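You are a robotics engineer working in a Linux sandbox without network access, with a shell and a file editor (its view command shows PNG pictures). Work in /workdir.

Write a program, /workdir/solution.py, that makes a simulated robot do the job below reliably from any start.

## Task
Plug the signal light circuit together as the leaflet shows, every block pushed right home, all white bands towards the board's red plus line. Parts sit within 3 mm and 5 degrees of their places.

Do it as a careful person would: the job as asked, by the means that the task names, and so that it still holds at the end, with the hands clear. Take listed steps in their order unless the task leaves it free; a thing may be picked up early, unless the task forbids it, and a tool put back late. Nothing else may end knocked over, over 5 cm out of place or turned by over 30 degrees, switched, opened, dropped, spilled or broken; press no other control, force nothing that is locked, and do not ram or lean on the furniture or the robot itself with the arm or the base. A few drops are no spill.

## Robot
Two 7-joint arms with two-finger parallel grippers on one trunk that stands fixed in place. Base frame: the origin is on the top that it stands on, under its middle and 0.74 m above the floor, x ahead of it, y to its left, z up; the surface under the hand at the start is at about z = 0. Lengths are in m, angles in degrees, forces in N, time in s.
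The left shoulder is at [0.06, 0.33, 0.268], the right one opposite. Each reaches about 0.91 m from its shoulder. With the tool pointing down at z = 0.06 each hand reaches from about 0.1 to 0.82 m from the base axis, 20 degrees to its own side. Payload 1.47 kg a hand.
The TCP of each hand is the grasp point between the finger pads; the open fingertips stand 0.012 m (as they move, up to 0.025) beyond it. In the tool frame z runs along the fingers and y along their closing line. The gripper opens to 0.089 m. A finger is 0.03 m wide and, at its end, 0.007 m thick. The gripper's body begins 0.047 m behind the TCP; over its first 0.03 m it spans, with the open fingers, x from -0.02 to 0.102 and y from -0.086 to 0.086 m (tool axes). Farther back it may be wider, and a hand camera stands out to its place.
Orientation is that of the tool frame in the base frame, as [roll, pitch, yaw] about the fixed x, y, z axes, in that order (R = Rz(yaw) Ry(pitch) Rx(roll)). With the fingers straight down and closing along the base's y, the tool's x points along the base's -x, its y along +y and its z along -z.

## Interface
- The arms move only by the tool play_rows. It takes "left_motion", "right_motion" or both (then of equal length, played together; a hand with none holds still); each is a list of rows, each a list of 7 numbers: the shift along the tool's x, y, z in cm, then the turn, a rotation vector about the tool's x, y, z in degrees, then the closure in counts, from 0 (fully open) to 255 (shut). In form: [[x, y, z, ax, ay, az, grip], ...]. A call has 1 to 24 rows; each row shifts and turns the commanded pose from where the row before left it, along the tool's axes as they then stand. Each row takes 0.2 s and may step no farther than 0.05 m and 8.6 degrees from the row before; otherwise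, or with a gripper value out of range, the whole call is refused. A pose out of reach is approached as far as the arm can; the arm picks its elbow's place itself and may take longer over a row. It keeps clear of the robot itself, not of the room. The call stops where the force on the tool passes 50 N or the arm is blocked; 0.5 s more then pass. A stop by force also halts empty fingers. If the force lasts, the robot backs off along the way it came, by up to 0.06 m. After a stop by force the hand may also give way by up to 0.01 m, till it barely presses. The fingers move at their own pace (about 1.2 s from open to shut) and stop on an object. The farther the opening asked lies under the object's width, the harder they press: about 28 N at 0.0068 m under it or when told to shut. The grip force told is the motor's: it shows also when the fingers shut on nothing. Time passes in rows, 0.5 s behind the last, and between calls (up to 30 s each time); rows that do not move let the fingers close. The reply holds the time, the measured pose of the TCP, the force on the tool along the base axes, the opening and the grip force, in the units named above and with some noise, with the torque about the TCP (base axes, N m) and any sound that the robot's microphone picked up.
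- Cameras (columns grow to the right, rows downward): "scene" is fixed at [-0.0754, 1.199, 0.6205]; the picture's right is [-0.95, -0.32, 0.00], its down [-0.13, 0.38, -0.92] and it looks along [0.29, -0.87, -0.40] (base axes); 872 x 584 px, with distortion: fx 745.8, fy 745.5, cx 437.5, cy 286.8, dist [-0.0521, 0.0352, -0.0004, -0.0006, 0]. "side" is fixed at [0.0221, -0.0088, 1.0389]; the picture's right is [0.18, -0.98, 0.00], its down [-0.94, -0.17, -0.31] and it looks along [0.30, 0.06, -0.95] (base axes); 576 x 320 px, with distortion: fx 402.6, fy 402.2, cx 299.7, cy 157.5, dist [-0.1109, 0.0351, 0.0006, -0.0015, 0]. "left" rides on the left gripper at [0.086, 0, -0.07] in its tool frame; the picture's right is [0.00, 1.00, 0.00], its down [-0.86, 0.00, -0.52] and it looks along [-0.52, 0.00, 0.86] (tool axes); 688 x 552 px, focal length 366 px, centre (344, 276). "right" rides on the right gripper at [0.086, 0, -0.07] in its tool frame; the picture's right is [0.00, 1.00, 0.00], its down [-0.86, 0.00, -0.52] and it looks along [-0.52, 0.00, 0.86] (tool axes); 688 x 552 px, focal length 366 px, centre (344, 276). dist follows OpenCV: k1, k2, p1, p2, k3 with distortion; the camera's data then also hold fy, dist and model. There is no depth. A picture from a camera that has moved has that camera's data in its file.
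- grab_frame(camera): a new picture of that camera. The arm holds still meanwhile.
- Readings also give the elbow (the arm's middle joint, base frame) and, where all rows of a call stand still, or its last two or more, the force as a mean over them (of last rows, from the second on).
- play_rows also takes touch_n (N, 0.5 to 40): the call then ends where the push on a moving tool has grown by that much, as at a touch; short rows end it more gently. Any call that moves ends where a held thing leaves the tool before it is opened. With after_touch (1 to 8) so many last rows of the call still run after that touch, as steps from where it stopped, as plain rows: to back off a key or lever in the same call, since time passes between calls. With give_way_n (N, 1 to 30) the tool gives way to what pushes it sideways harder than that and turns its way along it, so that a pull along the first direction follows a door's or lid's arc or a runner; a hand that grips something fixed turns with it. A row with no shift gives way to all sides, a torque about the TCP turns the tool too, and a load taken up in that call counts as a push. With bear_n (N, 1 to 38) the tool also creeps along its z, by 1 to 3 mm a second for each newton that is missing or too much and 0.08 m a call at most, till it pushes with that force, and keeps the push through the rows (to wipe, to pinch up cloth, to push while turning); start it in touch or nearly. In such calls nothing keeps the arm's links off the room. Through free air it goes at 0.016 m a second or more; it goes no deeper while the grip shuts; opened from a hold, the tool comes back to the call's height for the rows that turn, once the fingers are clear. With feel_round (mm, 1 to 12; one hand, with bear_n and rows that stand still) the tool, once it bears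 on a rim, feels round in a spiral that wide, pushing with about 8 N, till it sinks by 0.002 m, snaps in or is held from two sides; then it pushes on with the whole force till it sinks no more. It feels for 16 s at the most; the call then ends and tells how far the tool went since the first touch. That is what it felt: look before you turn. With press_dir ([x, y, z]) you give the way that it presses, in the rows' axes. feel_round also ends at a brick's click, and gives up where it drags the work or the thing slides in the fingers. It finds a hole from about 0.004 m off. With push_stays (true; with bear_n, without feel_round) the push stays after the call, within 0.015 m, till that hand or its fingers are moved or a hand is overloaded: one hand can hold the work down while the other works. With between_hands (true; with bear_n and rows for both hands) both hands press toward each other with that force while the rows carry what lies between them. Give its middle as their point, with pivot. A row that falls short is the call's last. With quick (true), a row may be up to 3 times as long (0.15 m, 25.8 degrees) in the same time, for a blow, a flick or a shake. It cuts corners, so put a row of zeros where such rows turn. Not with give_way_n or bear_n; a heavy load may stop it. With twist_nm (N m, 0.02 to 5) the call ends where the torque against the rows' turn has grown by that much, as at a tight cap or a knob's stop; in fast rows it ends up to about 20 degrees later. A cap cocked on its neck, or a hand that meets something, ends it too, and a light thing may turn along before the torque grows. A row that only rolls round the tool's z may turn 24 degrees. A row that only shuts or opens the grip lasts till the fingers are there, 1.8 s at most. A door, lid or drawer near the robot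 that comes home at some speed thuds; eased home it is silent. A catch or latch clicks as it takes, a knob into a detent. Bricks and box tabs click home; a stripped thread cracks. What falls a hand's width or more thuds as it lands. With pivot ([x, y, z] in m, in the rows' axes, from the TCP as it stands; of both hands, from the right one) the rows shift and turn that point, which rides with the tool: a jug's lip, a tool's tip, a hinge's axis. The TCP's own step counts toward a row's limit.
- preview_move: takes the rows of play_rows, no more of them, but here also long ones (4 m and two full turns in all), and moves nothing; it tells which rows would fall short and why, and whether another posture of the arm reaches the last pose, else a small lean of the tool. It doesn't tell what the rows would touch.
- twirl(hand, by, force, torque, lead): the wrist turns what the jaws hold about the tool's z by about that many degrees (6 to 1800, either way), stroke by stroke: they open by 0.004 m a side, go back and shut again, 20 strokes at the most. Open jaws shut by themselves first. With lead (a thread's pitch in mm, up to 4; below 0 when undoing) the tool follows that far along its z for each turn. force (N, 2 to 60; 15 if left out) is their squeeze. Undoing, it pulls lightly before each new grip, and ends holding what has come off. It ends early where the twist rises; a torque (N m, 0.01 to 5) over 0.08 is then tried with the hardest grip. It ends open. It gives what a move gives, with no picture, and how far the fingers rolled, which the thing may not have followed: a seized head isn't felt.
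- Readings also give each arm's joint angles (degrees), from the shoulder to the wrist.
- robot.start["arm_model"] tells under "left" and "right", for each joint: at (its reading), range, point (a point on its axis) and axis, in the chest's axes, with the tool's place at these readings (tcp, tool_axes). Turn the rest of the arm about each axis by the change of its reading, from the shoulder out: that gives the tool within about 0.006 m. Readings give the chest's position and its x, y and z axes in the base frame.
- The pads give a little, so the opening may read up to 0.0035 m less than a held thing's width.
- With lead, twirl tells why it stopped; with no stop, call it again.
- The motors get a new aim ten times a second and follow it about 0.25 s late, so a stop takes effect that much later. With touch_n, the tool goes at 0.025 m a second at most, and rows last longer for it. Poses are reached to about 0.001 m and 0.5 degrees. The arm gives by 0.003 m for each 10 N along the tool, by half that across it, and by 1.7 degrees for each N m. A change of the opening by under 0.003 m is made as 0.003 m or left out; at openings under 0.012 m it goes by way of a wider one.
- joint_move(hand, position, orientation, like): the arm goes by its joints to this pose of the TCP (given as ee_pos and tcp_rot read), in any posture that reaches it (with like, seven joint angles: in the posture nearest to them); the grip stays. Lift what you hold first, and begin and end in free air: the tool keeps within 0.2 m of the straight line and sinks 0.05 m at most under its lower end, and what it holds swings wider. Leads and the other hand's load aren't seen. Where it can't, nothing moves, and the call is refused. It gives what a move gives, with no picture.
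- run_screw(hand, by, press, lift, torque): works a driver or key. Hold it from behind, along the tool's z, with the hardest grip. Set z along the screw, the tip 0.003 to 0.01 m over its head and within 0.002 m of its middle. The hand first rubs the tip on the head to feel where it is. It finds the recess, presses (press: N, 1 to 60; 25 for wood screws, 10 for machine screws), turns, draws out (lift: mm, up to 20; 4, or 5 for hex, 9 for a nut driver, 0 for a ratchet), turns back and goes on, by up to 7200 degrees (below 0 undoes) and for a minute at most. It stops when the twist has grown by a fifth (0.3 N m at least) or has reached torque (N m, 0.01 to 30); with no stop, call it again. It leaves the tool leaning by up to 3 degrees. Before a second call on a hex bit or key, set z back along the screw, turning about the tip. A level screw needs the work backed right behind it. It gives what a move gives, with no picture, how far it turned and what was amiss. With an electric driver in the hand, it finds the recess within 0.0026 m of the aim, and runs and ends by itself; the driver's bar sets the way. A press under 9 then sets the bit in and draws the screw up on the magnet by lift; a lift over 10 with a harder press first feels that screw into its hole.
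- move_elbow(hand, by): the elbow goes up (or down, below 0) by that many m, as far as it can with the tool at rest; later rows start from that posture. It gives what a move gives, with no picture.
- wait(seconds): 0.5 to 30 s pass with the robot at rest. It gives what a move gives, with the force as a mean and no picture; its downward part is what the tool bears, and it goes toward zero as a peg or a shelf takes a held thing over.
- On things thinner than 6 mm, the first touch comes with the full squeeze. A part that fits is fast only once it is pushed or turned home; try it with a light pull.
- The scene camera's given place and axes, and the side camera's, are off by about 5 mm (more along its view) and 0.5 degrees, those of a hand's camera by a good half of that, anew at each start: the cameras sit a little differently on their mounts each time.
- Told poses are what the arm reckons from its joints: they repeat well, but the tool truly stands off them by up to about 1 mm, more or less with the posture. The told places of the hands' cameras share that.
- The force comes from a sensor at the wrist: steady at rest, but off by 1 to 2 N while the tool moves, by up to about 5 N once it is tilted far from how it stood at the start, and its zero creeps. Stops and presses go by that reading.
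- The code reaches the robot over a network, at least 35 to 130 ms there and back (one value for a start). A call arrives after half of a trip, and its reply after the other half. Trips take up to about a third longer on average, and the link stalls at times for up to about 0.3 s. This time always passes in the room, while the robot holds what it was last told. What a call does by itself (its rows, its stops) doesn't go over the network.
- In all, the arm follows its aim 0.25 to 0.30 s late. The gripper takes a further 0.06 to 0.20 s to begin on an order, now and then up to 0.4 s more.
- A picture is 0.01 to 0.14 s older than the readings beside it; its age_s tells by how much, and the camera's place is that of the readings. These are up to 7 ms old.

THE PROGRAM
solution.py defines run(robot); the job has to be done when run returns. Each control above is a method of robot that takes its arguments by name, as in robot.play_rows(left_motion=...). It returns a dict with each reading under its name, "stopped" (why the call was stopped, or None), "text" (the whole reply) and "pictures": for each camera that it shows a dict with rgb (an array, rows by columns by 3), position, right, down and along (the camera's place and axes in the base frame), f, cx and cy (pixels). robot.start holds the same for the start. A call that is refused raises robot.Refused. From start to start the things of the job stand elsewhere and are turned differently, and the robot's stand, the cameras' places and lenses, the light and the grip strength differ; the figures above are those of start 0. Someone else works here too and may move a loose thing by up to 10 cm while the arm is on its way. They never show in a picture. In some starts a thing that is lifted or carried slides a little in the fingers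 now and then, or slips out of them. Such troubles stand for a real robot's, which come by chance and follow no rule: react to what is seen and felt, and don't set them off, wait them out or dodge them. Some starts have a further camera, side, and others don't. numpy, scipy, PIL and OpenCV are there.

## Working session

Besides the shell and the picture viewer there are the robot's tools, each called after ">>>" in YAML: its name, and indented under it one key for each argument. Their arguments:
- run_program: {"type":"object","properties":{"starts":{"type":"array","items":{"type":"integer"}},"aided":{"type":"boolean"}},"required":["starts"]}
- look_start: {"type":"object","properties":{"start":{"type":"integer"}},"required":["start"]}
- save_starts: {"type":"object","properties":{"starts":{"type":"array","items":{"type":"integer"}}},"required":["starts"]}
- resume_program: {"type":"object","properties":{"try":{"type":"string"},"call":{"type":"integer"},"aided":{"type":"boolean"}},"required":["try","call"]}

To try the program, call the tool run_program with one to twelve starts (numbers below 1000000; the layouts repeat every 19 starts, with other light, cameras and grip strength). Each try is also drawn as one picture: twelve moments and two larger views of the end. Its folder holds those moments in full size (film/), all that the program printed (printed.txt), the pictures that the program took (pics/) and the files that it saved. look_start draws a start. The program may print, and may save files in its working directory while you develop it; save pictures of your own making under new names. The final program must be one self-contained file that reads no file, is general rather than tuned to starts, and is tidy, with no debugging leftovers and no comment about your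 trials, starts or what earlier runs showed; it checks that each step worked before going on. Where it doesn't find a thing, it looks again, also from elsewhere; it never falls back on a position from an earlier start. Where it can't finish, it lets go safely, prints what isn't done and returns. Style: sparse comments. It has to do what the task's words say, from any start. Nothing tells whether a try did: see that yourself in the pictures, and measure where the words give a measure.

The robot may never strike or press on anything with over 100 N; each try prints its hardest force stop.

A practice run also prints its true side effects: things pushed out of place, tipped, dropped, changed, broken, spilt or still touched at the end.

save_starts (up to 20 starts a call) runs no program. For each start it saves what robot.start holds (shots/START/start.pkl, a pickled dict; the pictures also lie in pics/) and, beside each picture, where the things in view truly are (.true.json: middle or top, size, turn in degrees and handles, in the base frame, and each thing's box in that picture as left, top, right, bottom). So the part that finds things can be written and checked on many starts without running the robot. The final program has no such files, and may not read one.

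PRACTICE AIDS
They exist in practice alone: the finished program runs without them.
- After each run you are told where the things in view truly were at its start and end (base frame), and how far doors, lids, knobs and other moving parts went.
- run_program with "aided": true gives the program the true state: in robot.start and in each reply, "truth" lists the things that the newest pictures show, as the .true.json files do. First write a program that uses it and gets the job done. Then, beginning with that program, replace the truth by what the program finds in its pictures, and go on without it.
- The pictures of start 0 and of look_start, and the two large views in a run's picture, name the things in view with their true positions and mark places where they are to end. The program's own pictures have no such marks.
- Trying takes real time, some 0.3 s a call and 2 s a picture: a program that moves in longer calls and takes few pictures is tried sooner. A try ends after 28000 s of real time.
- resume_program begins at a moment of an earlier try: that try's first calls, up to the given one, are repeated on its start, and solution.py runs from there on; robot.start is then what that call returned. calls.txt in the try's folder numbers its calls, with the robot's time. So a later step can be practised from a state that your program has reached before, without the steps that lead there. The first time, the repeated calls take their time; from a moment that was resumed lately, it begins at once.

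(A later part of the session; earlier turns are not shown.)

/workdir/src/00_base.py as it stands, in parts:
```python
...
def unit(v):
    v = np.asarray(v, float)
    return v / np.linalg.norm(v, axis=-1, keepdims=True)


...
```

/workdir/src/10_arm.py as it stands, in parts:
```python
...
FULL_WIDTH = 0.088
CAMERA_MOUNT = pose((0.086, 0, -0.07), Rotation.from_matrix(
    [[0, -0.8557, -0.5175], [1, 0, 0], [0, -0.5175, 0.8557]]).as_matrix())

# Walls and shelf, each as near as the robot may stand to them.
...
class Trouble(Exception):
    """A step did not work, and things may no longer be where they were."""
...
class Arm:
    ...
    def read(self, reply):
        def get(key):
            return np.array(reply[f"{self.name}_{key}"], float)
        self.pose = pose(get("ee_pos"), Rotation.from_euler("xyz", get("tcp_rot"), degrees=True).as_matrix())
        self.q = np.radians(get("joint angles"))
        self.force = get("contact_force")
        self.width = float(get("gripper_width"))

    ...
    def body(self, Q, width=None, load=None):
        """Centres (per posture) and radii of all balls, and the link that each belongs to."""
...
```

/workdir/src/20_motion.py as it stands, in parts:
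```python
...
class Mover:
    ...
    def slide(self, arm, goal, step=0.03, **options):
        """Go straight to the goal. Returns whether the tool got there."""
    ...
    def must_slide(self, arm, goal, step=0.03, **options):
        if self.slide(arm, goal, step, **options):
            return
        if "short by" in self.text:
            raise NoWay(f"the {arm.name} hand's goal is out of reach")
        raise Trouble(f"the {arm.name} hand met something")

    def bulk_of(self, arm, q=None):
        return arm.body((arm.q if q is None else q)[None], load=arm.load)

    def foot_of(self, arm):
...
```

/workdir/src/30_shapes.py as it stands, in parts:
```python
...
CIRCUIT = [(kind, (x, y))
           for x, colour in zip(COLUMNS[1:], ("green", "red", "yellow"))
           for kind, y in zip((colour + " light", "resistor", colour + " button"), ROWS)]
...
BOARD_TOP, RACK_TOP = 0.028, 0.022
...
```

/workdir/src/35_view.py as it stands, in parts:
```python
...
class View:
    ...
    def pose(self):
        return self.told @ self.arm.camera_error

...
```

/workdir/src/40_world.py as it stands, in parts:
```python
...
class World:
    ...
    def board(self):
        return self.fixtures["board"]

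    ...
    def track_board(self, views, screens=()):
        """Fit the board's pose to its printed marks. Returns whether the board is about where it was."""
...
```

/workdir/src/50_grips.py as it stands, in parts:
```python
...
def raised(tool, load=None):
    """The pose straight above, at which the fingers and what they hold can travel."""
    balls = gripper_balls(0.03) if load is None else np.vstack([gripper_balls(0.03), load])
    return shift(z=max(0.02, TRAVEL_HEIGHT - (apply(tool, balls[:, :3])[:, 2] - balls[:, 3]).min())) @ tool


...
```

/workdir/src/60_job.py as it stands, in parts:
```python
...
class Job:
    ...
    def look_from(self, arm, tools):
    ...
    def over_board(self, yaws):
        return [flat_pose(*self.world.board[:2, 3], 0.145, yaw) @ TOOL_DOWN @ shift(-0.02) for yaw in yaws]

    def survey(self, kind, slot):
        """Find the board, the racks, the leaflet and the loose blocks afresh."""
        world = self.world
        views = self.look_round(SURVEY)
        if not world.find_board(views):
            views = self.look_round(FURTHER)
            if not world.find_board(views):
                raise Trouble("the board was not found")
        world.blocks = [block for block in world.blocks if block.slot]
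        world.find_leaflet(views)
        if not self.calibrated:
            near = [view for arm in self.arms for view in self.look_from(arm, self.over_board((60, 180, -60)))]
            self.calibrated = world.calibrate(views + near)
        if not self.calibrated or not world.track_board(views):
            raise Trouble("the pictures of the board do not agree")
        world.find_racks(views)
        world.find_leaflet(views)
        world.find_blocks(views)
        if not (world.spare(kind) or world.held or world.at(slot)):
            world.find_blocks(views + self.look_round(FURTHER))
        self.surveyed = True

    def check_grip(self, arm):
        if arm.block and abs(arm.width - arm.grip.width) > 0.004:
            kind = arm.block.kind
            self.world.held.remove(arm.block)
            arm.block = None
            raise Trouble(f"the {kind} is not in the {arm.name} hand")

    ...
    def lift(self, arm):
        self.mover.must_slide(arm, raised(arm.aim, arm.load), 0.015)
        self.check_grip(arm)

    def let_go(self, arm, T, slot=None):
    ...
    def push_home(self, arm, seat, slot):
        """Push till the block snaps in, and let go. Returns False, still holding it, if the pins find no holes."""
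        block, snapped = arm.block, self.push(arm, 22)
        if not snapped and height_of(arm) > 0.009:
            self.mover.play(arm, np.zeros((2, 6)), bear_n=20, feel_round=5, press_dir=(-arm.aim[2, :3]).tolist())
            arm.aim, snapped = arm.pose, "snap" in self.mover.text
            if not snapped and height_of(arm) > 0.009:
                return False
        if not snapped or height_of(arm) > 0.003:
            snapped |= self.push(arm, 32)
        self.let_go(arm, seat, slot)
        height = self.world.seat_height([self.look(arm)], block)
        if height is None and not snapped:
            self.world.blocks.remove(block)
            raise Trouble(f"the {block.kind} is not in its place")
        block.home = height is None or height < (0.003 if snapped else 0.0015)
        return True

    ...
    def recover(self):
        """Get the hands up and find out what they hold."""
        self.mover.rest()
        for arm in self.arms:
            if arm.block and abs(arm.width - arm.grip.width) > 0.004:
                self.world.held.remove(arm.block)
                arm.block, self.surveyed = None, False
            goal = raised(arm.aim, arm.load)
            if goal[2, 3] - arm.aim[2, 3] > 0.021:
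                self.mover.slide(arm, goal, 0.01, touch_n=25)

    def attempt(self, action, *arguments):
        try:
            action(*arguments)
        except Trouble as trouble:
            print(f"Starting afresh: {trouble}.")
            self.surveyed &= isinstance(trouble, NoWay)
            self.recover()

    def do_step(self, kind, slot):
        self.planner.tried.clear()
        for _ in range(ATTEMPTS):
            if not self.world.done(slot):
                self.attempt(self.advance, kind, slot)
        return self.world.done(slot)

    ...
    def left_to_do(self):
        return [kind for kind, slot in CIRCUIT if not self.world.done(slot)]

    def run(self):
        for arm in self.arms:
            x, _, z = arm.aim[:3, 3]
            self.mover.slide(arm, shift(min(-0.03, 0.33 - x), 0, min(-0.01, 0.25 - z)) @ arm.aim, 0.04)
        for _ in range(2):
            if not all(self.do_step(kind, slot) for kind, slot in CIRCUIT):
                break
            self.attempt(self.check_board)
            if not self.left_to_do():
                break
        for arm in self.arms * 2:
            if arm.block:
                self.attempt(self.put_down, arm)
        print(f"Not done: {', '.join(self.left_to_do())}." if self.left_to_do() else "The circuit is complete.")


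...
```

```bash
cd /workdir && cat src/40_world.py; cat dev/hook.py dev/build.sh dev/show.sh dev/seg.sh
```

```text
# ---------------------------------------------------------------- where things are

MAP_STEP = 0.003
MAP = patch((0.3, 0), 0.6, MAP_STEP)[:, 100:-95]
# A block at rest: upright, on either side or on either end.
RESTS = np.array([flat_pose(0, 0, z, yaw) @ turn(axis, angle) for yaw in range(0, 360, 15) for axis, angle, z in
                  (("x", 0, 0), ("y", 90, 0.0105), ("y", -90, 0.0105), ("x", 90, 0.018), ("x", -90, 0.018))])


def mosaic(views, colour, height):
    """How well each place of the map, at this height, fits the colour: from -1 to 1, 0 where unseen."""
    total, count = np.zeros((2,) + MAP.shape[:2], np.float32)
    for view in views:
        pixels = view.project(MAP + (0, 0, height))
        seen = view.sample(view.open, pixels)
        total += seen * (view.sample(view.fits, pixels, CHANNEL[colour]) / 127.5 - 1)
        count += seen
    return total / np.maximum(count, 1)


def find_slab(field, half, height, yaws, rim=0.018):
    """The pose of the rectangle in which the field is high, with a low rim round it."""
    best = (-np.inf, None)
    for yaw in yaws:
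        local = np.abs(patch((0, 0), math.hypot(*half) + rim, MAP_STEP) @ turn("z", yaw)[:3, :3])
        out = np.maximum(local[..., 0] - half[0], local[..., 1] - half[1])
        _, score, _, (u, v) = cv2.minMaxLoc(cv2.filter2D(field, -1, (2.0 * (out < 0) - (out < rim)).astype(np.float32),
                                                         borderType=cv2.BORDER_CONSTANT))
        best = max(best, (score, flat_pose(*MAP[v, u, :2], height, yaw)), key=lambda b: b[0])
    return best[1]


def over(T, half, points, margin=0.0):
    return (np.abs(apply(inverse(T), points)[..., :2]) < half[:2] + margin).all(-1)


def showing(views, point):
    """The pictures that show the point, nearest first."""
    around = point + grid(*[(-0.008, 0.008)] * 3)
    return sorted((view for view in views if view.shows(around).any()),
                  key=lambda view: np.linalg.norm(view.pose[:3, 3] - point) + 0.3 * (1 - view.shows(around).mean()))


def print_misses(found, board):
    return np.concatenate([(view.project(apply(board, marks[:, :3])) - marks[:, 3:]).ravel() for view, marks in found])


class Block:
    def __init__(self, kind, T):
        self.kind, self.shape, self.pose = kind, BLOCKS[kind], T
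        self.slot, self.home = None, False

    @property
    def middle(self):
        return apply(self.pose, self.shape.middle[None])[0]

    def boxes(self):
        return [box.moved(self.pose) for box in self.shape.boxes]

    def balls(self, T):
        return np.array([[*(T @ box.frame)[:3, 3], np.linalg.norm(box.half) * 0.9] for box in self.shape.boxes])


class World:
    """What is known of the board, the racks, the leaflet and the blocks."""

    def __init__(self):
        self.fixtures, self.leaflet, self.blocks, self.held = {}, None, [], []

    @property
    def board(self):
        return self.fixtures["board"]

    def fixture_boxes(self):
        return [FIXTURES[name].boxes[0].moved(T) for name, T in self.fixtures.items()]

    def leaflet_box(self):
        return Box(self.leaflet @ turn("y", 30), (-0.003, -0.22, 0), (0.1, 0.22, 0.31))

    def obstacles(self, but=None):
        if self.leaflet is None:
            return [Box(shift(0.40) @ turn("y", 30), (0, -1, 0), (0.2, 1, 0.31))]
        return [self.leaflet_box(), *self.fixture_boxes(),
                *(block.shape.bounds.moved(block.pose) for block in self.blocks if block is not but)]

    def surroundings(self, point, but=None):
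        """All that fingers could meet near this point."""
        near = [block for block in self.blocks if block is not but and np.linalg.norm(block.middle - point) < 0.16]
        boxes = [box for box in (*self.fixture_boxes(), *ROOM, *STAND, *FEET) if box.distance(point) < 0.2]
        return [self.leaflet_box(), *boxes, *(box for block in near for box in block.boxes())]

    def walls(self, point, but):
        """The surroundings of a block's middle, without what it lies on."""
        return [box for box in self.surroundings(point, but) if box.corners()[:, 2].max() > point[2] - 0.007]

    def move_board(self, T):
        for block in self.blocks:
            if block.slot is not None:
                block.pose = T @ inverse(self.board) @ block.pose
        self.fixtures["board"] = T

    def track_board(self, views, screens=()):
        """Fit the board's pose to its printed marks. Returns whether the board is about where it was."""
        screens, begin = [*screens, *self.screens()], self.board
        expected = sum(view.clear_of(begin, mark, screens) for view in views for mark in LANDMARKS)
        found = [(view, view.landmarks(begin, 0.005, screens)) for view in views]

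        def moved(x):
            return begin @ flat_pose(x[0] * MM, x[1] * MM, 0, x[2])

        def misses(x):
            return np.r_[x * (0.7, 0.7, 3), print_misses(found, moved(x))]

        x = least_squares(misses, np.zeros(3), loss="soft_l1").x
        if (np.abs(misses(x)[3:]) < 2).sum() / 2 < 0.4 * expected - 1:
            return False
        self.move_board(moved(x))
        return True

    def screens(self, but=None):
        return self.fixture_boxes() + [box for block in self.blocks if block is not but for box in block.boxes()[:2]]

    def find_board(self, views):
        shape = FIXTURES["board"]
        field = mosaic(views, "white", BOARD_TOP)
        T = find_slab(field, shape.boxes[0].half[:2], BOARD_TOP, range(0, 180, 3))
        T = refine(shape, views, T, (5, 5, 0, 0, 0, 2))
        line = grid(np.linspace(-0.125, 0.095, 60), np.linspace(0.072, 0.087, 10), [0])

        def red_line(T):
            return sum(view.sample(view.fits, view.project(apply(T, line)), CHANNEL["red"]).mean() for view in views)

        T = max(T, T @ turn("z", 180), key=red_line)
        if sum(len(view.landmarks(T, 0.007)) for view in views) < 8:
            return False
        self.move_board(T)
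        return True

    def find_racks(self, views):
        for colour in ("black", "navy"):
            shape = FIXTURES[colour]
            T = find_slab(mosaic(views, colour, RACK_TOP), shape.boxes[0].half[:2], RACK_TOP, range(0, 180, 4))
            self.fixtures[colour] = refine(shape, views, T, (4, 4, 0, 0, 0, 2))

    def find_leaflet(self, views):
        field = mosaic(views, "paper", 0)
        for name, T in self.fixtures.items():
            field[over(T, FIXTURES[name].boxes[0].half, MAP, 0.012)] = -0.3
        field[MAP[..., 0] < 0.33] = -1
        self.leaflet = find_slab(field, (0.05, 0.21), 0, range(-30, 31, 2), 0.025) @ shift(-0.05)

    def calibrate(self, views):
        """Fit the board's pose and the cameras' mounts to the printed marks. Returns whether they agree."""
        arms = list({view.arm.name: view.arm for view in views}.values())
        spread = np.array([0.003, 0.003, 0.006, 0.006, 0.006, 0.006])
        begin = self.board

        def assume(x):
            self.fixtures["board"] = begin @ flat_pose(x[0] * MM, x[1] * MM, 0, x[2])
            for arm, error in zip(arms, x[3:].reshape(-1, 6)):
                arm.camera_error = twist(error * spread)

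        def misses(x):
            assume(x)
            return np.r_[x[3:], print_misses(found, self.board)]

        x = np.zeros(3 + 6 * len(arms))
        for reach in (0.008, 0.003):
            found = [(view, view.landmarks(self.board, reach, self.screens())) for view in views]
            x = least_squares(misses, x, loss="soft_l1").x
            assume(x)
        near = [view.arm for view, marks in found if len(marks) >= 6 and view.told[2, 3] < 0.25]
        if min(near.count(arm) for arm in arms) < 2 or np.median(np.abs(print_misses(found, self.board))) > 0.6:
            assume(0 * x)
            return False
        blank = apply(self.board, grid((-0.061, 0.005, 0.066), np.linspace(-0.07, 0.07, 15), [0]))
        for arm in arms:
            greys = np.vstack([view.picture[tuple(view.project(blank[view.shows(blank)]).astype(int).T[::-1])]
                               for view in views if view.arm is arm])
            grey = np.median(greys[greys.max(1) < 240], 0)
            arm.gains = grey.mean() / grey
        for view in views:
            view.develop()
        return True

    def supports(self):
        return [(None, None)] + [(T, FIXTURES[name].boxes[0].half) for name, T in self.fixtures.items()]

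    def missing(self, kind):
        return KINDS.count(kind) - sum(block.kind == kind for block in self.blocks + self.held)

    def spare(self, kind):
        return [block for block in self.blocks if block.kind == kind and not block.slot]

    def at(self, slot):
        return next((block for block in self.blocks if block.slot == slot), None)

    def done(self, slot):
        return self.at(slot) is not None and self.at(slot).home

    def in_the_way(self, slot):
        room = Box(self.board @ shift(*slot), (-0.024, -0.02, 0), (0.024, 0.02, 0.06))
        return [block for block in self.blocks
                if not block.slot and box_gaps(block.pose[None], block.shape.boxes, [room]).min() < 0]

    def in_reach(self, point):
        return (0 < point[0] < 0.62 and abs(point[1]) < 0.55 and math.hypot(point[0] - 0.06, abs(point[1]) - 0.33) > 0.07
                and self.leaflet_box().distance(point * (1, 1, 0) + (0, 0, 0.002)) > 0)

    def rest_poses(self, shape, view, pixel):
        """Poses at rest in which the block's mark would show at this pixel."""
        marks = apply(RESTS, shape.mark_middle[None])[:, 0]
        eye, ray, found = view.pose[:3, 3], view.ray(pixel), []
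        for top, half in self.supports():
            lift = np.where(RESTS[:, 2, 2] > 0.5, 0.018, 0) if top is None else top[2, 3]
            placed = RESTS.copy()
            placed[:, :3, 3] += eye + np.outer((marks[:, 2] + lift - eye[2]) / ray[2], ray) - marks
            middles = apply(placed, shape.middle[None])[:, 0]
            if top is None:
                borne = ~np.any([over(*support, middles, -0.004) for support in self.supports()[1:]], 0)
            else:
                borne = over(top, half, middles)
            found += list(placed[borne])
        return np.array(found)

    def spots(self, shape, views):
        """Pictures and pixels at which the mark of such a block may show, best first."""
        found, channel = [], CHANNEL[shape.mark_colour]
        for view in views:
            size = view.f * 0.55 * np.median(shape.boxes[shape.mark].half) / (view.pose[2, 3] - 0.02)
            inner, outer = (cv2.blur(cv2.blur(view.fits[channel], (k, k)), (k, k)).astype(np.float32)
                            for k in (int(2.5 * size) | 1, int(9 * size) | 1))
            field = cv2.GaussianBlur(inner - 1.3 * outer, (0, 0), 1.5)
            v, u = np.nonzero((field == cv2.dilate(field, np.ones((int(5 * size) | 1,) * 2))) & (field > 30))
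            found += [(field[y, x], view, np.array([x, y], float)) for x, y in zip(u, v)]
        return [(view, pixel) for _, view, pixel in sorted(found, key=lambda f: -f[0]) if view.ray(pixel)[2] < -0.3]

    def best_rest(self, shape, views, poses):
        """The best fit that can be reached from these poses by sliding and turning on the level."""
        screens, pick = self.screens(), slice(None, None, 3)
        nudges = np.array([shift(*d) for d in 0.5 * np.median(shape.boxes[shape.mark].half) * grid((-1, 0, 1), (-1, 0, 1))])
        poses, scores = nudges[:, None] @ poses, 0
        for view in views:
            weight, channel = view.sight(shape, poses[4], pick)
            scores += np.array([(weight * view.evidence(shape.points[pick], row, channel)).sum(1) for row in poses])
        starts = [poses[scores[:, k].argmax(), k] for k in np.argsort(-scores.max(0))[:5]]
        if max(Match(shape, views, T, screens).edges for T in starts[:3]) < 0.08:
            return None
        matches = [Match(shape, views, refine(shape, views, T, (2, 2, 0, 0, 0, 6), None, screens, 3, 60), screens)
                   for T in starts]
        T = max(matches, key=lambda m: m.score).pose
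        return self.settle(shape, views, T, screens)

    def settle(self, shape, views, T, screens):
        """Fit a loose block, and let it lean where several pictures agree that it does."""
        level = Match(shape, views, refine(shape, views, T, (1.5, 1.5, 0, 0, 0, 4), None, screens), screens)
        if level.shown < 1.5 or level.edges < 0.15:
            return level
        free = Match(shape, views, refine(shape, views, level.pose, (2, 2, 2.5, 6, 6, 3), None, screens, 9), screens)
        hooked = T[2, 2] > 0.7 and T[2, 3] < RACK_TOP - MM
        return free if hooked or free.score > level.score * 1.15 and gap(free.pose, level.pose)[1] > 5 else level

    def standing(self, kind, views):
        """Matches for such a block in the racks and in its own places on the board."""
        shape, screens = BLOCKS[kind], self.screens()
        places = [self.fixtures[rack] @ shift(x, y) for rack in ("black", "navy") for x, y in RACK_SLOTS]
        for T in places + [self.board @ shift(*slot) for wanted, slot in CIRCUIT if wanted == kind]:
            near = showing(views, T[:3, 3] + (0, 0, 0.02))[:4]
            match = max((Match(shape, near, T @ turn("z", flip), screens) for flip in (0, 180)[:1 + banded(kind)]),
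                        key=lambda m: m.score)
            if match.mark > 0.25 and match.body > 0.4:
                match = Match(shape, near, refine(shape, near, match.pose, (1, 1, 0, 0, 0, 0), None, screens, 4), screens)
                if match.sure or T[2, 3] < BOARD_TOP - MM:
                    yield match

    def slot_of(self, block):
        """The place in the circuit that the block stands in, if any."""
        for kind, slot in CIRCUIT:
            distance, angle = gap(self.board @ shift(*slot), block.pose)
            if kind == block.kind and distance < 0.003 and (angle < 5 or angle > 175 and not banded(kind)):
                return slot
        return None

    def loose(self, kind, views):
        shape, wanted = BLOCKS[kind], self.missing(kind)
        taken, tries = [box for block in self.blocks for box in block.boxes()[:2]], 0
        for view, pixel in self.spots(shape, views):
            ray = view.ray(pixel)
            line = view.pose[:3, 3] + np.outer((np.linspace(0.01, 0.05, 9) - view.pose[2, 3]) / ray[2], ray)
            if not self.in_reach(line[0]) or any(box.distance(line).min() < 0.002 for box in taken):
                continue
            poses = self.rest_poses(shape, view, pixel)
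            near = [view] + [other for other in showing(views, line[2]) if other is not view][:3]
            match, tries = self.best_rest(shape, near, poses) if len(poses) else None, tries + 1
            if match and match.likely:
                yield match
                if match.sure:
                    taken += Block(kind, match.pose).boxes()[:2]
                    wanted -= 1
            if wanted == 0 or tries > 20:
                return

    def find_blocks(self, views):
        """Add the blocks that are not known and that these pictures show."""
        for search in (self.standing, self.loose):
            found = [(match, kind) for kind in BLOCKS if self.missing(kind) for match in search(kind, views)]
            for match, kind in sorted(found, key=lambda f: -f[0].rate):
                block = Block(kind, match.pose)
                if (match.likely and self.missing(kind)
                        and all(np.linalg.norm(other.middle - block.middle) > 0.017 for other in self.blocks)):
                    block.slot = self.slot_of(block)
                    self.blocks.append(block)

    def find_again(self, view, block):
        """Fit a block at rest to one near picture. Returns False if it should show there and does not."""
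        shape, screens, T = block.shape, self.screens(block), block.pose
        for spread in ((), (5, 5, 0, 0, 0, 10)):
            if spread:
                T = refine(shape, [view], block.pose, spread, None, screens, 6, 240)
            match = Match(shape, [view], refine(shape, [view], T, (1.5, 1.5, 0, 0, 0, 3), None, screens), screens)
            if match.sure:
                break
        if match.likely:
            turned = Match(shape, [view], match.pose @ turn("z", 180), screens)
            block.pose = (turned if banded(block.kind) and turned.rate > match.rate + 0.02 else match).pose
        return match.likely or match.shown < 0.5

    def seat_height(self, views, block):
        """How far a plugged block stands above the board, or None if it does not show."""
        shape, screens = block.shape, self.screens(block)
        match = Match(shape, views, refine(shape, views, block.pose, (0, 0, 2.5, 0, 0, 0), None, screens), screens)
        return match.pose[2, 3] - BOARD_TOP if match.likely else None


# ---- DEV HOOK
import pickle as _pk, sys as _sys, time as _time, traceback as _tb
_LOG = open('log.txt', 'w'); _PK = open('views.pkl', 'wb'); _S = dict(n=0, t=0, truth=None, job=None)
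np.set_printoptions(linewidth=200, precision=4, suppress=True)
def _log(*a): print('%4d %6.1f' % (_S['n'], _S['t']), *a, file=_LOG, flush=True)
class _Proxy:
    def __init__(s, r): s.r = r; s.start = r.start; s.Refused = r.Refused
    def __getattr__(s, name):
        def call(**k):
            try: rep = getattr(s.r, name)(**k)
            except s.r.Refused as e:
                _S['n'] += 1; _log('REFUSED', name, str(e)[:300]); raise
            _S['n'] += 1; _S['t'] = rep.get('time', _S['t']) or _S['t']
            if rep.get('truth') is not None: _S['truth'] = rep['truth']
            txt = rep['text']
            known = ('time', 'left_', 'right_', 'left j', 'right j', 'chest')
            extra = ' | '.join(l for l in txt.split('\n') if l and not l.startswith(known))
            if name == 'play_rows':
                h = 'left' if 'left_motion' in k else 'right'; rows = np.array(k[h + '_motion'])
                _log('  rows', h, len(rows), rows[:, :6].sum(0).round(2), int(rows[-1, 6]), {a: b for a, b in k.items() if 'motion' not in a}, '->', rep[h + '_ee_pos'], rep[h + '_contact_force'], rep[h + '_gripper_width'], extra[:400])
            elif name == 'joint_move':
                h = k['hand']; _log('  joint', h, np.round(k['position'], 3), np.round(k['like']).astype(int), 'off', np.abs(np.array(k['like']) - rep[h + '_joint angles']).max().round(), rep[h + '_gripper_width'], extra[:300])
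            elif name == 'wait' and 'heard' in txt: _log('  wait', extra[:200])
            return rep
        return call
def _wrap(cls, name, fmt=None):
    f = getattr(cls, name)
    def g(self, *a, **k):
        _log(name, *[getattr(x, 'name', None) or getattr(x, 'kind', None) or (x if isinstance(x, str) else (f'{x.arm.name} {x.block.kind} {x.grip and x.grip.use} c{x.cost:.1f} at {x.block.middle}' if isinstance(x, Pick) else '')) for x in a])
        try: return f(self, *a, **k)
        except Trouble as e:
            if not hasattr(e, 'seen'): e.seen = 1; _log('TROUBLE', name, e)
            raise
    setattr(cls, name, g)
for _n in ('survey', 'take', 'drag', 'put_down', 'hand_over', 'plug', 'push_home', 'press_again', 'recover', 'inspect', 'check_board'): _wrap(Job, _n)
_look = Job.look
def _look2(self, arm):
    v = _look(self, arm); w = self.world
    v.index = _S['views'] = _S.get('views', -1) + 1
    _pk.dump(dict(i=v.index, n=_S['n'], tag=_sys._getframe(1).f_code.co_name, hand=arm.name, png=cv2.imencode('.png', v.picture, [cv2.IMWRITE_PNG_COMPRESSION, 1])[1], f=v.f, centre=v.centre,
                  arms={a.name: dict(pose=a.pose, mount=a.mount, width=a.width, camera_error=a.camera_error, gains=a.gains, kind=a.block and a.block.kind, hold=a.hold, grip=a.grip and tuple(a.grip)) for a in self.arms},
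                  fixtures=dict(w.fixtures), leaflet=w.leaflet, blocks=[(b.kind, b.pose, b.slot) for b in w.blocks], truth=_S['truth']), _PK); _PK.flush()
    return v
Job.look = _look2
def _delta(A, B):
    D = inverse(A) @ B
    return np.r_[D[:3, 3] * 1000, np.degrees(rotvec(D[:3, :3]))].round(1)
_ch = Job.check_hold
def _ch2(self, arm, views):
    H = arm.hold; r = _ch(self, arm, views); m = Match(arm.block.shape, views, arm.pose @ arm.hold)
    _log(' hold', arm.name, [v.index for v in views], _delta(H, arm.hold), 'e%.2f b%.2f m%.2f s%.2f' % (m.edges, m.body, m.mark, m.shown)); return r
Job.check_hold = _ch2
_fa = World.find_again
def _fa2(self, view, block, *a):
    T = block.pose; r = _fa(self, view, block, *a); m = Match(block.shape, [view], block.pose, self.screens(block))
    if banded(block.kind): _log(' flip', block.kind, '%.3f' % (m.rate - Match(block.shape, [view], block.pose @ turn('z', 180), self.screens(block)).rate))
    _log(' again', view.index, block.kind, r, _delta(T, block.pose), 'e%.2f b%.2f m%.2f s%.2f' % (m.edges, m.body, m.mark, m.shown)); return r
World.find_again = _fa2
_tbd = World.track_board
def _tbd2(self, views, *a):
    T = self.board; r = _tbd(self, views, *a); _log(' board', views[0].index, r, _delta(T, self.board)); return r
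World.track_board = _tbd2
_sh = World.seat_height
def _sh2(self, views, block):
    r = _sh(self, views, block); s = self.screens(block)
    m = Match(block.shape, views, refine(block.shape, views, block.pose, (0, 0, 2.5, 0, 0, 0), None, s), s)
    _log(' home', [v.index for v in views], block.kind, r is not None, 'z%.1f' % (1000 * (m.pose[2, 3] - BOARD_TOP)), 'e%.2f b%.2f m%.2f s%.2f' % (m.edges, m.body, m.mark, m.shown)); return r
World.seat_height = _sh2
_run = run
def run(robot):
    t0 = _time.time()
    try: _run(_Proxy(robot))
    except Exception:
        _log(_tb.format_exc()); raise
    finally: _log('END real %.0f' % (_time.time() - t0))
_sl = Mover.slide
def _sl2(self, arm, goal, *a, **k):
    r = _sl(self, arm, goal, *a, **k)
    if r: _log('  err', arm.name, (1000 * (arm.pose - goal)[:3, 3]).round(1), 'ang %.2f' % gap(arm.pose, goal)[1], 'tilt %.0f' % math.degrees(math.acos(min(1, -goal[2, 2]))))
    return r
Mover.slide = _sl2
#!/bin/bash
# build.sh [dev]
cd /workdir; cat src/*.py > solution.py
if [ "$1" = dev ]; then cat dev/hook.py >> solution.py; fi
python3 -c "import ast;ast.parse(open('/workdir/solution.py').read())" && (python3 -m pyflakes solution.py 2>/dev/null; true)
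#!/bin/bash
# brief digest of runs
for d in "$@"; do for f in /workdir/runs/$d*/log.txt; do echo "== $f"; 
grep 'TROUBLE\|REFUSED\|END\|inspect\|put_down\|press_again\|survey\|drag \|feel_round\|out of reach\|Error\|stops so far: . | stop\|thud\|left the\|home.*False\|again.*False' $f | sed 's/the commanded pose.*//' | cut -c1-${W:-210};
awk '/  joint/{for(i=1;i<=NF;i++) if($i=="off" && $(i+1)>16) print}' $f | cut -c1-120
echo -n "flip:"; grep ' flip ' $f | awk '{printf " %s",$NF}'; echo; echo -n "home z:"; grep ' home ' $f | grep -o 'z-\?[0-9.]*' | tr -d z | tr '\n' ' '; echo; done; done
#!/bin/bash
# seg.sh run from to
awk -v a=$2 -v b=$3 '$1>=a && $1<=b' /workdir/runs/$1*/log.txt | grep -v '  err ' | sed 's/the commanded pose.*//; s/the force on the tool changed by as much as was asked/touch/; s/, .press_dir[^]]*]//; s/   */ /g' | cut -c1-${W:-230}
```

```bash
cd /workdir && ls runs | tail -8; dev/show.sh 018; cat dev/t_job.py | head -120
```

```text
015_start0
015_start3
016_start0
017_start0
018_start3
018_start4
018_start7
018_start8
== /workdir/runs/018_start3/log.txt
   2    2.4 survey green light 
  82  120.1 drag right green button None c0.7 at [0.1683 0.2687 0.0105]
 306  469.5 drag left battery None c0.2 at [ 0.2291 -0.2968  0.0105]
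 364  562.6 END real 1203
flip: 0.285 0.117 0.284 0.136 0.134 0.171
home z:-0.2 -1.3 -0.8 0.9 -0.7 -2.3 -0.3 -2.0 -2.3 -0.4 -1.6 -1.4 -0.4 -1.7 -1.7 -0.7 -1.8 -0.7 -0.5 -0.2 -2.1 -1.1 -0.7 -1.2 
== /workdir/runs/018_start4/log.txt
   2    2.4 survey green light 
  78  125.7   joint right [0.387 0.046 0.142] [ 49  11   0 119  -1  50  50] off 31.0 0.0 stopped (right hand): the held thing left the tool; 
  78  125.7 TROUBLE plug the right arm was stopped on its way
  79  126.8 survey green light 
 161  263.7 drag left green button None c1.0 at [0.1561 0.3126 0.0105]
 165  270.9  again 37 green button False [ 0. -0.  0. -0.  0.  0.] e0.42 b0.34 m0.69 s1.00
 165  270.9 TROUBLE drag the green button is not where it was
 166  272.2 survey green button 
 193  301.6 drag left green button None c1.0 at [0.1562 0.3125 0.0105]
 238  386.8 drag right red light None c0.2 at [0.2219 0.2568 0.0105]
 304  496.2 drag right red button None c0.2 at [ 0.358  -0.3108  0.0105]
 339  548.8 put_down left
 344  560.8 survey red button 
 533  860.1 drag left battery None c1.0 at [ 0.1788 -0.2934  0.0105]
 589  959.8 END real 1744
  43   60.9   joint right [0.317 0.02  0.145] [ 54   0   0 132   0  48  54] off 19.0 0.0889 
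  46   65.5   joint right [0.347 0.002 0.145] [ 49   1   0 131   0  49 -71] off 17.0 0.0889 
  78  125.7   joint right [0.387 0.046 0.142] [ 49  11   0 119  -1  50  50] off 31.0 0.0 stopped (right hand): the held 
 587  958.7   joint left [0.345 0.003 0.145] [-16  -1  65 132   1  48 168] off 33.0 0.0461 
flip: 0.115 0.098 0.176 0.176 0.112 0.272 0.146 0.141 0.177
home z:-0.9 -2.0 -1.6 1.6 -1.2 0.7 -0.4 -1.1 -2.3 -2.0 -0.6 -1.6 -0.5 -1.0 -1.2 -0.4 -1.2 -0.9 -1.1 -0.4 -0.9 -0.7 0.5 -0.7 
== /workdir/runs/018_start7/log.txt
   2    2.3 survey green light 
  99  157.3   rows right 2 [0. 0. 0. 0. 0. 0.] 255 {'bear_n': 20, 'feel_round': 5, 'press_dir': [-0.0017433106472101645, 3.555345186801564e-20, 0.999998480432839]} -> [0.227, -0.0033, 0.0569] [0.3, 0.4, 0.8] 0.
 137  221.1 press_again red light
 203  330.4 drag right resistor None c1.0 at [ 0.1706 -0.3174  0.0105]
 312  518.7  again 59 battery False [0. 0. 0. 0. 0. 0.] e0.41 b0.50 m0.89 s1.00
 312  518.7 TROUBLE take the battery is not where it was
 313  520.1 survey battery 
 372  617.6 END real 1241
flip: 0.288 0.113 0.372 0.292 0.154 0.237
home z:-0.3 -1.7 -1.9 3.6 -1.0 -0.7 -2.5 -0.9 -1.6 -1.8 -0.3 -1.3 -1.6 -0.6 -1.7 -1.8 -0.4 -1.8 -1.7 -0.9 -0.6 -1.0 -0.9 -0.5 -0.7 
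== /workdir/runs/018_start8/log.txt
   2    2.6 survey green light 
  47   59.2 drag right green light None c0.3 at [ 0.3949 -0.2407  0.0105]
 216  343.9 drag left resistor None c0.6 at [ 0.1634 -0.2326  0.0105]
 238  384.1 TROUBLE take the left hand did not get hold of the resistor
 240  389.8 survey resistor 
 281  447.9 REFUSED joint_move it found no way there; nothing moved
 399  652.6   rows left 8 [ -2.92  -0.   -10.9    0.     0.     0.  ] 255 {} -> [0.1885, -0.3443, 0.0422] [-0.2, -0.1, -0.8] 0.0792 left hand out of reach, approached as far as the arm can: row 2 (row 2: the ar
 401  654.5   rows left 9 [-2.33 -0.   -8.65  0.    0.    0.  ] 255 {'touch_n': 25} -> [0.1883, -0.3442, 0.0419] [-0.2, -0.2, -0.7] 0.0792 left hand out of reach, approached as far as the arm can: row 1 (row 1:
 401  654.5 put_down left
 456  743.3 END real 1430
flip: 0.145 0.179 0.111 0.104 0.271 0.166 0.211 0.180
home z:1.7 -0.7 0.2 0.9 -0.3 -1.3 -1.4 -1.2 -2.0 -1.2 -0.0 -1.1 -0.9 -1.5 -1.4 -0.8 -1.4 -1.8 -0.5 -0.3 -0.8 -1.1 -1.2 -1.4 
import sys,time; sys.path.insert(0,'/workdir/dev')
from lib import *
np.set_printoptions(linewidth=200,precision=3,suppress=True)
ns=build(); globals().update(ns)
class F(Fake):
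    want=0.0
    def wait(s,seconds): s.t+=seconds; return s.reply()
    def play_rows(s,**k):
        h='left' if 'left_motion' in k else 'right'; rows=k[h+'_motion']; a=s.arms[h]; w0=a.width; c0=getattr(a,'c',0)
        r=Fake.play_rows(s,**k); a.c=rows[-1][6]
        a.width=(w0 if c0==255 else s.want) if a.c==255 else min(0.0887,0.0893-0.000352*a.c)
        r=s.reply(r['text']+(' snap' if k.get('touch_n')==22 else ''))
        if r['text'].startswith('short'): print('   SHORT',h,a.pose[:3,3],np.degrees(a.q).round())
        if k.get('touch_n')==3: r['stopped']="touch row's line"
        return r
    def grab_frame(s,camera): return dict(pictures={camera:dict(rgb=np.zeros((40,40,3),np.uint8),f=366,cx=344,cy=276)})
for s in map(int,sys.argv[1:]):
    r=F(s,ns); J=Job(r); w=J.world; t0=time.time()
    _,fx,lf=pickle.load(open(f'/tmp/calib{s}.pkl','rb')); first=[1]
    def find_board(v): w.fixtures.setdefault('board',fx['board']); return True
    def find_leaflet(v): w.leaflet=lf
    def find_racks(v): w.fixtures.update(fx)
    def find_blocks(v):
        w.blocks=[Block(k,T) for k,T,r in pickle.load(open(f'/workdir/dev/blocks{s}.pkl','rb'))] if first else keep[0]
        first.clear()
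    keep=[None]; sv=J.survey
    def survey(*a): keep[0]=list(w.blocks); sv(*a)
    J.survey=survey
    w.find_board,w.find_leaflet,w.find_racks,w.find_blocks=find_board,find_leaflet,find_racks,find_blocks
    w.calibrate=w.track_board=w.find_again=lambda *a:True; w.seat_height=lambda *a:0.0
    J.check_hold=lambda *a:None
    co=J.close_on
    def close_on(arm,block,grip): r.want=grip.width; co(arm,block,grip); r.want=0
    J.close_on=close_on
    J.run()
    print(s,'sim %.0f real %.0f calls %d joint %d'%(r.t,time.time()-t0,len(r.log),sum(l[1]=='joint' for l in r.log)),flush=True)
```

```bash
cd /workdir && W=330 dev/seg.sh 018_start8 385 425; grep -n 'out of reach' runs/018_start8/log.txt | cut -c1-700; W=200 dev/seg.sh 018_start4 66 82
```

```text
 385 612.2 home [75] fuse True z-0.0 e0.46 b0.95 m0.95 s1.00
 385 612.2 take left battery shift c5.6 at [ 0.196 -0.3586 0.0105]
 386 626.3 rows left 1 [0. 0. 0. 0. 0. 0.] 4 {} -> [0.2443, 0.0693, 0.897] [0.2, 1.8, 0.9] 0.0876 
 387 628.6 joint right [0.255 0.027 0.786] [ 49 -32 8 92 1 47 147] off 2.0 0.0288 
 388 631.0 joint right [ 0.248 -0.042 0.535] [ 40 -47 11 119 6 70 116] off 0.0 0.0288 
 389 632.5 joint right [ 0.241 -0.063 0.315] [ 40 -34 13 133 5 78 151] off 3.0 0.0288 
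 390 635.2 joint right [ 0.43 -0.485 0.246] [-17 -25 -8 143 2 47 146] off 1.0 0.0288 
 391 637.9 joint left [ 0.186 -0.033 0.451] [ 60 -40 9 126 2 63 107] off 1.0 0.0876 
 392 639.7 joint left [0.315 0.035 0.357] [ 51 -30 3 129 -8 66 105] off 2.0 0.0876 
 393 642.7 joint left [ 0.193 -0.34 0.126] [ 72 43 4 74 13 56 111] off 0.0 0.0876 
 395 643.8 flip battery 0.166
 395 643.8 again 76 battery True [ 0. 0.5 0.3 -0.9 0. -0. ] e0.38 b0.91 m0.90 s0.92
 396 647.8 rows left 3 [ 2.11 -0.01 7.53 0.23 -0. 0.87] 4 {'touch_n': 6} -> [0.1938, -0.3397, 0.0485] [-0.2, -0.1, -0.1] 0.0876 
 397 649.6 rows left 3 [0. 0. 3. 0. 0. 0.] 4 {'touch_n': 6} -> [0.1875, -0.3444, 0.0191] [-0.4, 0.0, 0.0] 0.0876 
 398 651.5 rows left 1 [0. 0. 0. 0. 0. 0.] 255 {} -> [0.1875, -0.3445, 0.0193] [-0.3, 0.0, 0.4] 0.0792 
 399 652.6 rows left 8 [ -2.92 -0. -10.9 0. 0. 0. ] 255 {} -> [0.1885, -0.3443, 0.0422] [-0.2, -0.1, -0.8] 0.0792 left hand out of reach, approached as far as the arm can: row 2 (row 2: the arm would meet the robot's body; short by 0.005 m and 0.0 degrees)
 399 652.6 recover
 401 654.5 rows left 9 [-2.33 -0. -8.65 0. 0. 0. ] 255 {'touch_n': 25} -> [0.1883, -0.3442, 0.0419] [-0.2, -0.2, -0.7] 0.0792 left hand out of reach, approached as far as the arm can: row 1 (row 1: the arm would meet the robot's body; short by 0.01 m and 0.0 degrees)
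 401 654.5 put_down left
 402 657.5 joint right [ 0.434 -0.256 0.305] [ 15 -38 -5 146 0 48 152] off 1.0 0.0288 
 403 658.7 joint right [ 0.382 -0.075 0.367] [ 39 -39 0 143 -2 41 146] off 2.0 0.0288 
 404 660.9 joint left [ 0.126 -0.198 0.132] [103 11 -21 126 12 29 164] off 1.0 0.0792 
 405 666.0 rows left 12 [ 2.93 0. 10.86 0. 0. 0. ] 255 {'touch_n': 4} -> [0.126, -0.1979, 0.0196] [0.2, 0.5, 1.5] 0.0792 
 406 667.6 rows left 1 [0. 0. 0. 0. 0. 0.] 7 {} -> [0.1257, -0.1974, 0.0189] [-0.2, 0.2, 0.4] 0.0869 
 407 669.8 rows left 8 [ -2.79 -0. -10.32 0. 0. 0. ] 7 {} -> [0.1257, -0.1982, 0.1261] [-0.3, 0.3, 0.1] 0.0869 
 409 670.9 flip battery 0.211
 409 670.9 again 77 battery True [ 0. -0.4 0.9 -2. 0. -0. ] e0.37 b0.90 m0.85 s1.00
 409 670.9 take left battery pass c1.8 at [ 0.1401 -0.2001 0.0127]
 410 673.1 rows left 1 [0. 0. 0. 0. 0. 0.] 117 {} -> [0.1259, -0.1983, 0.1258] [-0.3, 0.2, 0.0] 0.048 
 411 674.6 joint right [ 0.271 -0.007 0.432] [ 45 -39 11 128 1 62 145] off 2.0 0.0288 
 412 676.0 joint right [ 0.244 -0.024 0.635] [ 49 -37 8 98 0 76 144] off 1.0 0.0288 
 413 678.4 joint left [ 0.14 -0.2 0.125] [ 81 19 0 110 0 51 79] off 1.0 0.048 
 415 679.5 flip battery 0.180
 415 679.5 again 78 battery True [ 0. -1.8 -1.8 1.9 -0. 0. ] e0.43 b0.91 m0.92 s1.00
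 416 683.3 rows left 3 [ 0.18 0.21 6.78 -0. 0. -1.92] 117 {'touch_n': 6} -> [0.1418, -0.2017, 0.0572] [-0.3, 0.0, -0.1] 0.048 
 417 685.1 rows left 3 [0. 0. 3. 0. 0. 0.] 117 {'touch_n': 6} -> [0.1416, -0.2015, 0.0271] [-0.4, 0.2, 0.1] 0.048 
 418 686.5 rows left 1 [0. 0. 0. 0. 0. 0.] 255 {} -> [0.1422, -0.2015, 0.0273] [-0.5, 0.2, 0.4] 0.0361 
 419 688.8 rows left 8 [ -0. 0. -11.06 0. 0. 0. ] 255 {} -> [0.1422, -0.2018, 0.1371] [-0.5, 0.0, -0.5] 0.0361 
 419 688.8 hand_over left 
 420 690.0 rows right 1 [0. 0. 0. 0. 0. 0.] 160 {} -> [0.2433, -0.0241, 0.6354] [0.0, -0.2, -0.2] 0.0328 
 421 692.1 joint left [0.32 0.004 0.237] [ 46 -26 -5 152 58 36 87] off 0.0 0.0361 
 422 694.8 joint right [ 0.211 -0.054 0.431] [ 44 -48 7 130 14 76 92] off 1.0 0.0328 
 423 697.4 joint right [ 0.32 -0.074 0.294] [ 34 -40 -8 153 44 53 4] off 1.0 0.0328 
435: 399  652.6   rows left 8 [ -2.92  -0.   -10.9    0.     0.     0.  ] 255 {} -> [0.1885, -0.3443, 0.0422] [-0.2, -0.1, -0.8] 0.0792 left hand out of reach, approached as far as the arm can: row 2 (row 2: the arm would meet the robot's body; short by 0.005 m and 0.0 degrees)
437: 401  654.5   rows left 9 [-2.33 -0.   -8.65  0.    0.    0.  ] 255 {'touch_n': 25} -> [0.1883, -0.3442, 0.0419] [-0.2, -0.2, -0.7] 0.0792 left hand out of reach, approached as far as the arm can: row 1 (row 1: the arm would meet the robot's body; short by 0.01 m and 0.0 degrees)
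 67 109.3 hold left [15, 16] [-0.5 -0. -0.1 -0. -0.2 0. ] e0.37 b0.86 m0.86 s1.54
 68 112.0 rows right 2 [-0. -0.01 4.48 -0.07 0.28 0.08] 160 {'touch_n': 6} -> [0.3199, -0.0414, 0.2616] [0.0, -0.2, 0.4] 0.0328 
 69 113.8 rows right 4 [-0. 0. 3. 0. 0. 0.] 160 {'touch_n': 6} -> [0.3202, -0.0203, 0.241] [0.1, -0.2, 0.4] 0.0328 
 70 115.2 rows right 1 [0. 0. 0. 0. 0. 0.] 255 {} -> [0.3201, -0.0206, 0.2408] [0.1, -0.1, 0.3] 0.0209 
 71 116.4 rows left 1 [0. 0. 0. 0. 0. 0.] 123 {} -> [0.3202, 0.004, 0.24] [0.3, -0.1, 0.4] 0.0461 
 72 119.8 rows left 7 [ 0. 0. -7. 0. 0. 0.] 123 {'touch_n': 10} -> [0.3198, 0.0539, 0.2891] [0.2, 0.1, -0.1] 0.0461 
 76 122.2 hold right [17, 18] [-0. -0. -0.2 -0.8 0. -0. ] e0.38 b0.72 m0.72 s1.32
 76 122.2 plug right 
 77 124.2 joint left [0.361 0.218 0.313] [ 19 -49 -1 149 5 59 95] off 1.0 0.0461 
 78 125.7 joint right [0.387 0.046 0.142] [ 49 11 0 119 -1 50 50] off 31.0 0.0 stopped (right hand): the held thing left the tool; 
 78 125.7 TROUBLE plug the right arm was stopped on its way
 78 125.7 recover
 79 126.8 survey green light 
 80 128.4 rows left 1 [0. 0. 0. 0. 0. 0.] 0 {} -> [0.3613, 0.2182, 0.3124] [0.1, -0.2, 0.0] 0.0886 
 81 129.9 joint right [ 0.319 -0.093 0.33 ] [ 49 -39 -5 139 -4 64 20] off 2.0 0.0 
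 82 135.3 joint left [0.254 0.1 0.221] [ 42 -24 0 140 11 75 -142] off 1.0 0.0886 
```

```bash
cd /workdir && nproc && grep -n "CAMERA_MOUNT" -r dev/*.py src | head && python3 - <<'EOF'
import re
def sub(path, old, new, count=1):
    s=open(path).read()
    assert s.count(old)==count, (path, old, s.count(old))
    open(path,'w').write(s.replace(old,new))

sub('src/10_arm.py','''CAMERA_MOUNT = pose((0.086, 0, -0.07), Rotation.from_matrix(
    [[0, -0.8557, -0.5175], [1, 0, 0], [0, -0.5175, 0.8557]]).as_matrix())
''','')

sub('src/35_view.py','''    @property
    def sure(self):''','''    @property
    def fair(self):
        """Enough for a block that is expected there: glare or shade may hide the body's colour."""
        return self.likely or self.shown > 0.5 and self.edges > 0.33 and self.body > 0.15 and self.mark > 0.5

    @property
    def sure(self):''')
sub('src/40_world.py','''        if match.likely:
            turned =''','''        if match.fair:
            turned =''')
sub('src/40_world.py','return match.likely or match.shown < 0.5','return match.fair or match.shown < 0.5')
sub('src/40_world.py','- BOARD_TOP if match.likely else None','- BOARD_TOP if match.fair else None')

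sub('src/20_motion.py','''    def bulk_of(self, arm, q=None):
        return arm.body((arm.q if q is None else q)[None], load=arm.load)
''','''    def rise(self, arm, goal, **options):
        """Go up to the goal; where the robot's own foot is in the way, up and away from it."""
        if not self.slide(arm, goal, 0.015, **options) and "robot's body" in self.text:
            foot = min((each.points[0] for each in self.arms.values()), key=lambda p: abs(p[1] - goal[1, 3]))
            self.slide(arm, pose(0.04 * unit((goal[:3, 3] - foot) * (1, 1, 0))) @ goal, 0.01, touch_n=10)
        return arm.pose[2, 3] > goal[2, 3] - 0.01

    def bulk_of(self, arm):
        return arm.body(arm.q[None], load=arm.load)
''')
sub('src/60_job.py','''        self.mover.must_slide(arm, raised(arm.aim, arm.load), 0.015)
        self.check_grip(arm)
''','''        if not self.mover.rise(arm, raised(arm.aim, arm.load)):
            raise Trouble(f"the {arm.name} hand did not get up")
        self.check_grip(arm)
''')
sub('src/60_job.py','self.mover.slide(arm, goal, 0.01, touch_n=25)','self.mover.rise(arm, goal, touch_n=25)')
sub('src/60_job.py','(0.003 if snapped else 0.0015)','(0.0045 if snapped else 0.0015)')
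sub('src/60_job.py','''            self.surveyed &= isinstance(trouble, NoWay)
            self.recover()
''','''            self.surveyed &= isinstance(trouble, NoWay)
            self.recover()
            return False
        return True
''')
sub('src/60_job.py','''        world = self.world
        arm = self.mover.arms["left" if world.board[1, 3] > 0 else "right"]
        views = self.look_from(arm, self.over_board((180, 60, -60)))
        if not world.track_board(views):
            self.surveyed = False
''','''        world = self.world
        if not self.surveyed:
            self.survey(*CIRCUIT[-1])
        arm = self.mover.arms["left" if world.board[1, 3] > 0 else "right"]
        views = self.look_from(arm, self.over_board((180, 60, -60)))
        if not views or not world.track_board(views):
''')
sub('src/60_job.py','''        for _ in range(2):
            if not all(self.do_step(kind, slot) for kind, slot in CIRCUIT):
                break
            self.attempt(self.check_board)
            if not self.left_to_do():
                break
''','''        for _ in range(3):
            if not all(self.do_step(kind, slot) for kind, slot in CIRCUIT):
                break
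            if self.attempt(self.check_board) and not self.left_to_do():
                break
''')
EOF
grep -n "bulk_of" src/*.py dev/*.py; sed -n 1,80p dev/lib.py
```

```text
2
dev/e6.py:26:            g=shift(x,s*y,0.31)@R@shift(*-CAMERA_MOUNT[:3,3])
dev/lib.py:45:        a=arms[p['hand']]; a.width=p['width']; a.pose=p['pose']; a.mount=ns['CAMERA_MOUNT']; v=ns['View'](p['pic'],a); v.rgb=p['pic']['rgb']; v.tag=p['tag']; vs.append(v)
src/10_arm.py:6:CAMERA_MOUNT = pose((0.086, 0, -0.07), Rotation.from_matrix(
src/20_motion.py:75:    def bulk_of(self, arm):
src/20_motion.py:111:        boxes, other = self.boxes() + [CLUTTER], self.bulk_of(self.other(arm))
src/20_motion.py:190:        rests = rests[other.clearance(rests, boxes, self.bulk_of(arm), load=other.load) > 0.03]
import glob,pickle,numpy as np,sys,json
def build(parts=None):
    ns={}
    for f in sorted(glob.glob('/workdir/src/*.py')):
        if parts and not any(p in f for p in parts): continue
        exec(compile(open(f).read(),f,'exec'),ns)
    return ns
class Fake:
    """kinematic stand-in"""
    class Refused(Exception): pass
    def __init__(s,start,ns=None):
        s.start=pickle.load(open(f'/workdir/shots/{start}/start.pkl','rb'))
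        s.start['truth']=json.load(open(f'/workdir/shots/{start}/pics/000_scene.true.json'))['things']
        s.ns=ns; s.log=[]; s.t=0
        if ns: s.arms={h:ns['Arm'](h,s.start) for h in ('left','right')}
    def reply(s,text=''):
        from scipy.spatial.transform import Rotation as R
        r=dict(stopped=None,text=text,time=s.t)
        for h,a in s.arms.items():
            r[h+'_ee_pos']=a.pose[:3,3]; r[h+'_tcp_rot']=R.from_matrix(a.pose[:3,:3]).as_euler('xyz',degrees=True)
            r[h+'_joint angles']=np.degrees(a.q); r[h+'_contact_force']=np.zeros(3); r[h+'_gripper_width']=a.width
        return r
    def joint_move(s,hand,position,orientation,like):
        from scipy.spatial.transform import Rotation as R
        a=s.arms[hand]; s.t+=1.5+np.abs(np.radians(like)-a.q).max()*0.8; a.q=np.radians(like); a.pose=s.ns['pose'](position,R.from_euler('xyz',orientation,degrees=True).as_matrix())
        s.log.append((hand,'joint',np.round(like))); return s.reply()
    def play_rows(s,left_motion=None,right_motion=None,**o):
        text=''
        for h,rows in (('left',left_motion),('right',right_motion)):
            if rows is None: continue
            a=s.arms[h]
            for r in rows:
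                a.pose=a.pose@s.ns['twist'](np.r_[np.array(r[:3])/100,np.radians(r[3:6])])
                Q,ok=a.solve(a.pose,a.q[None]); a.q=Q[0]; a.width=max(0.021,0.0893-0.000352*r[6])
                if not ok[0]: text='short by'
            s.t+=0.5+0.2*len(rows); s.log.append((h,'rows',len(rows)))
        return s.reply(text)
    def grab_frame(s,camera): return dict(pictures={camera:dict(rgb=np.zeros((4,4,3),np.uint8))},truth=s.start['truth'])
class StubArm:
    def __init__(s,name): s.name=name; s.camera_error=np.eye(4); s.gains=np.ones(3); s.width=0.0887
def views_of(ns,d,arms=None):
    arms=arms or {h:StubArm(h) for h in ('left','right')}
    vs=[]
    for p in d['pics']:
        a=arms[p['hand']]; a.width=p['width']; a.pose=p['pose']; a.mount=ns['CAMERA_MOUNT']; v=ns['View'](p['pic'],a); v.rgb=p['pic']['rgb']; v.tag=p['tag']; vs.append(v)
    return arms,vs
def draw(ns,im,view,shape,T,col=(0,255,255),sc=1,off=(0,0)):
    import cv2
    keep,w,ch,_=ns['exposed'](shape,view,T,())
    keep=keep[shape.edge[keep]|(shape.part[keep]==shape.mark)&(shape.mark>0)]
    uv=(view.project(ns['apply'](T,shape.points[keep]))-off+0.5)*sc-0.5
    for u,v in uv: cv2.circle(im,(int(u*8),int(v*8)),4,col,-1,cv2.LINE_AA,3)

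def calibrated(ns,s):
    import data,os
    d=data.load(s); f=f'/tmp/calib{s}.pkl'; w=ns['World']()
    if not os.path.exists(f):
        arms,vs=views_of(ns,d); sv=[v for v in vs if v.tag=='survey']
        w.find_board(sv); w.calibrate(vs); w.find_racks(sv); w.find_leaflet(sv)
        pickle.dump((arms,w.fixtures,w.leaflet),open(f,'wb'))
    arms,w.fixtures,w.leaflet=pickle.load(open(f,'rb'))
    arms,vs=views_of(ns,d,arms)
    return d,w,arms,vs
def centre_of(ns,kind,T):
    top={'battery':64,'link':30}.get(kind,36 if 'light' in kind else 29)
    return ns['apply'](T,np.array([[0,0,(top-15)/2000]]))[0]

def records(run):
    out=[]
    with open(glob.glob(f'/workdir/runs/{run}*/views.pkl')[0],'rb') as f:
        while True:
            try: out.append(pickle.load(f))
            except (EOFError,pickle.UnpicklingError): return out
def revive(ns,r):
    import cv2
    arms={}
    for h,d in r['arms'].items():
        a=arms[h]=StubArm(h); a.__dict__.update(d)
    a=arms[r['hand']]; o=arms['left' if r['hand']=='right' else 'right']
    v=ns['View'](dict(rgb=cv2.imdecode(r['png'],1),f=r['f'],cx=r['centre'][0]+0.5,cy=r['centre'][1]+0.5),a,[b.moved(o.pose) for b in ns['gripper_boxes'](o.width)])
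```

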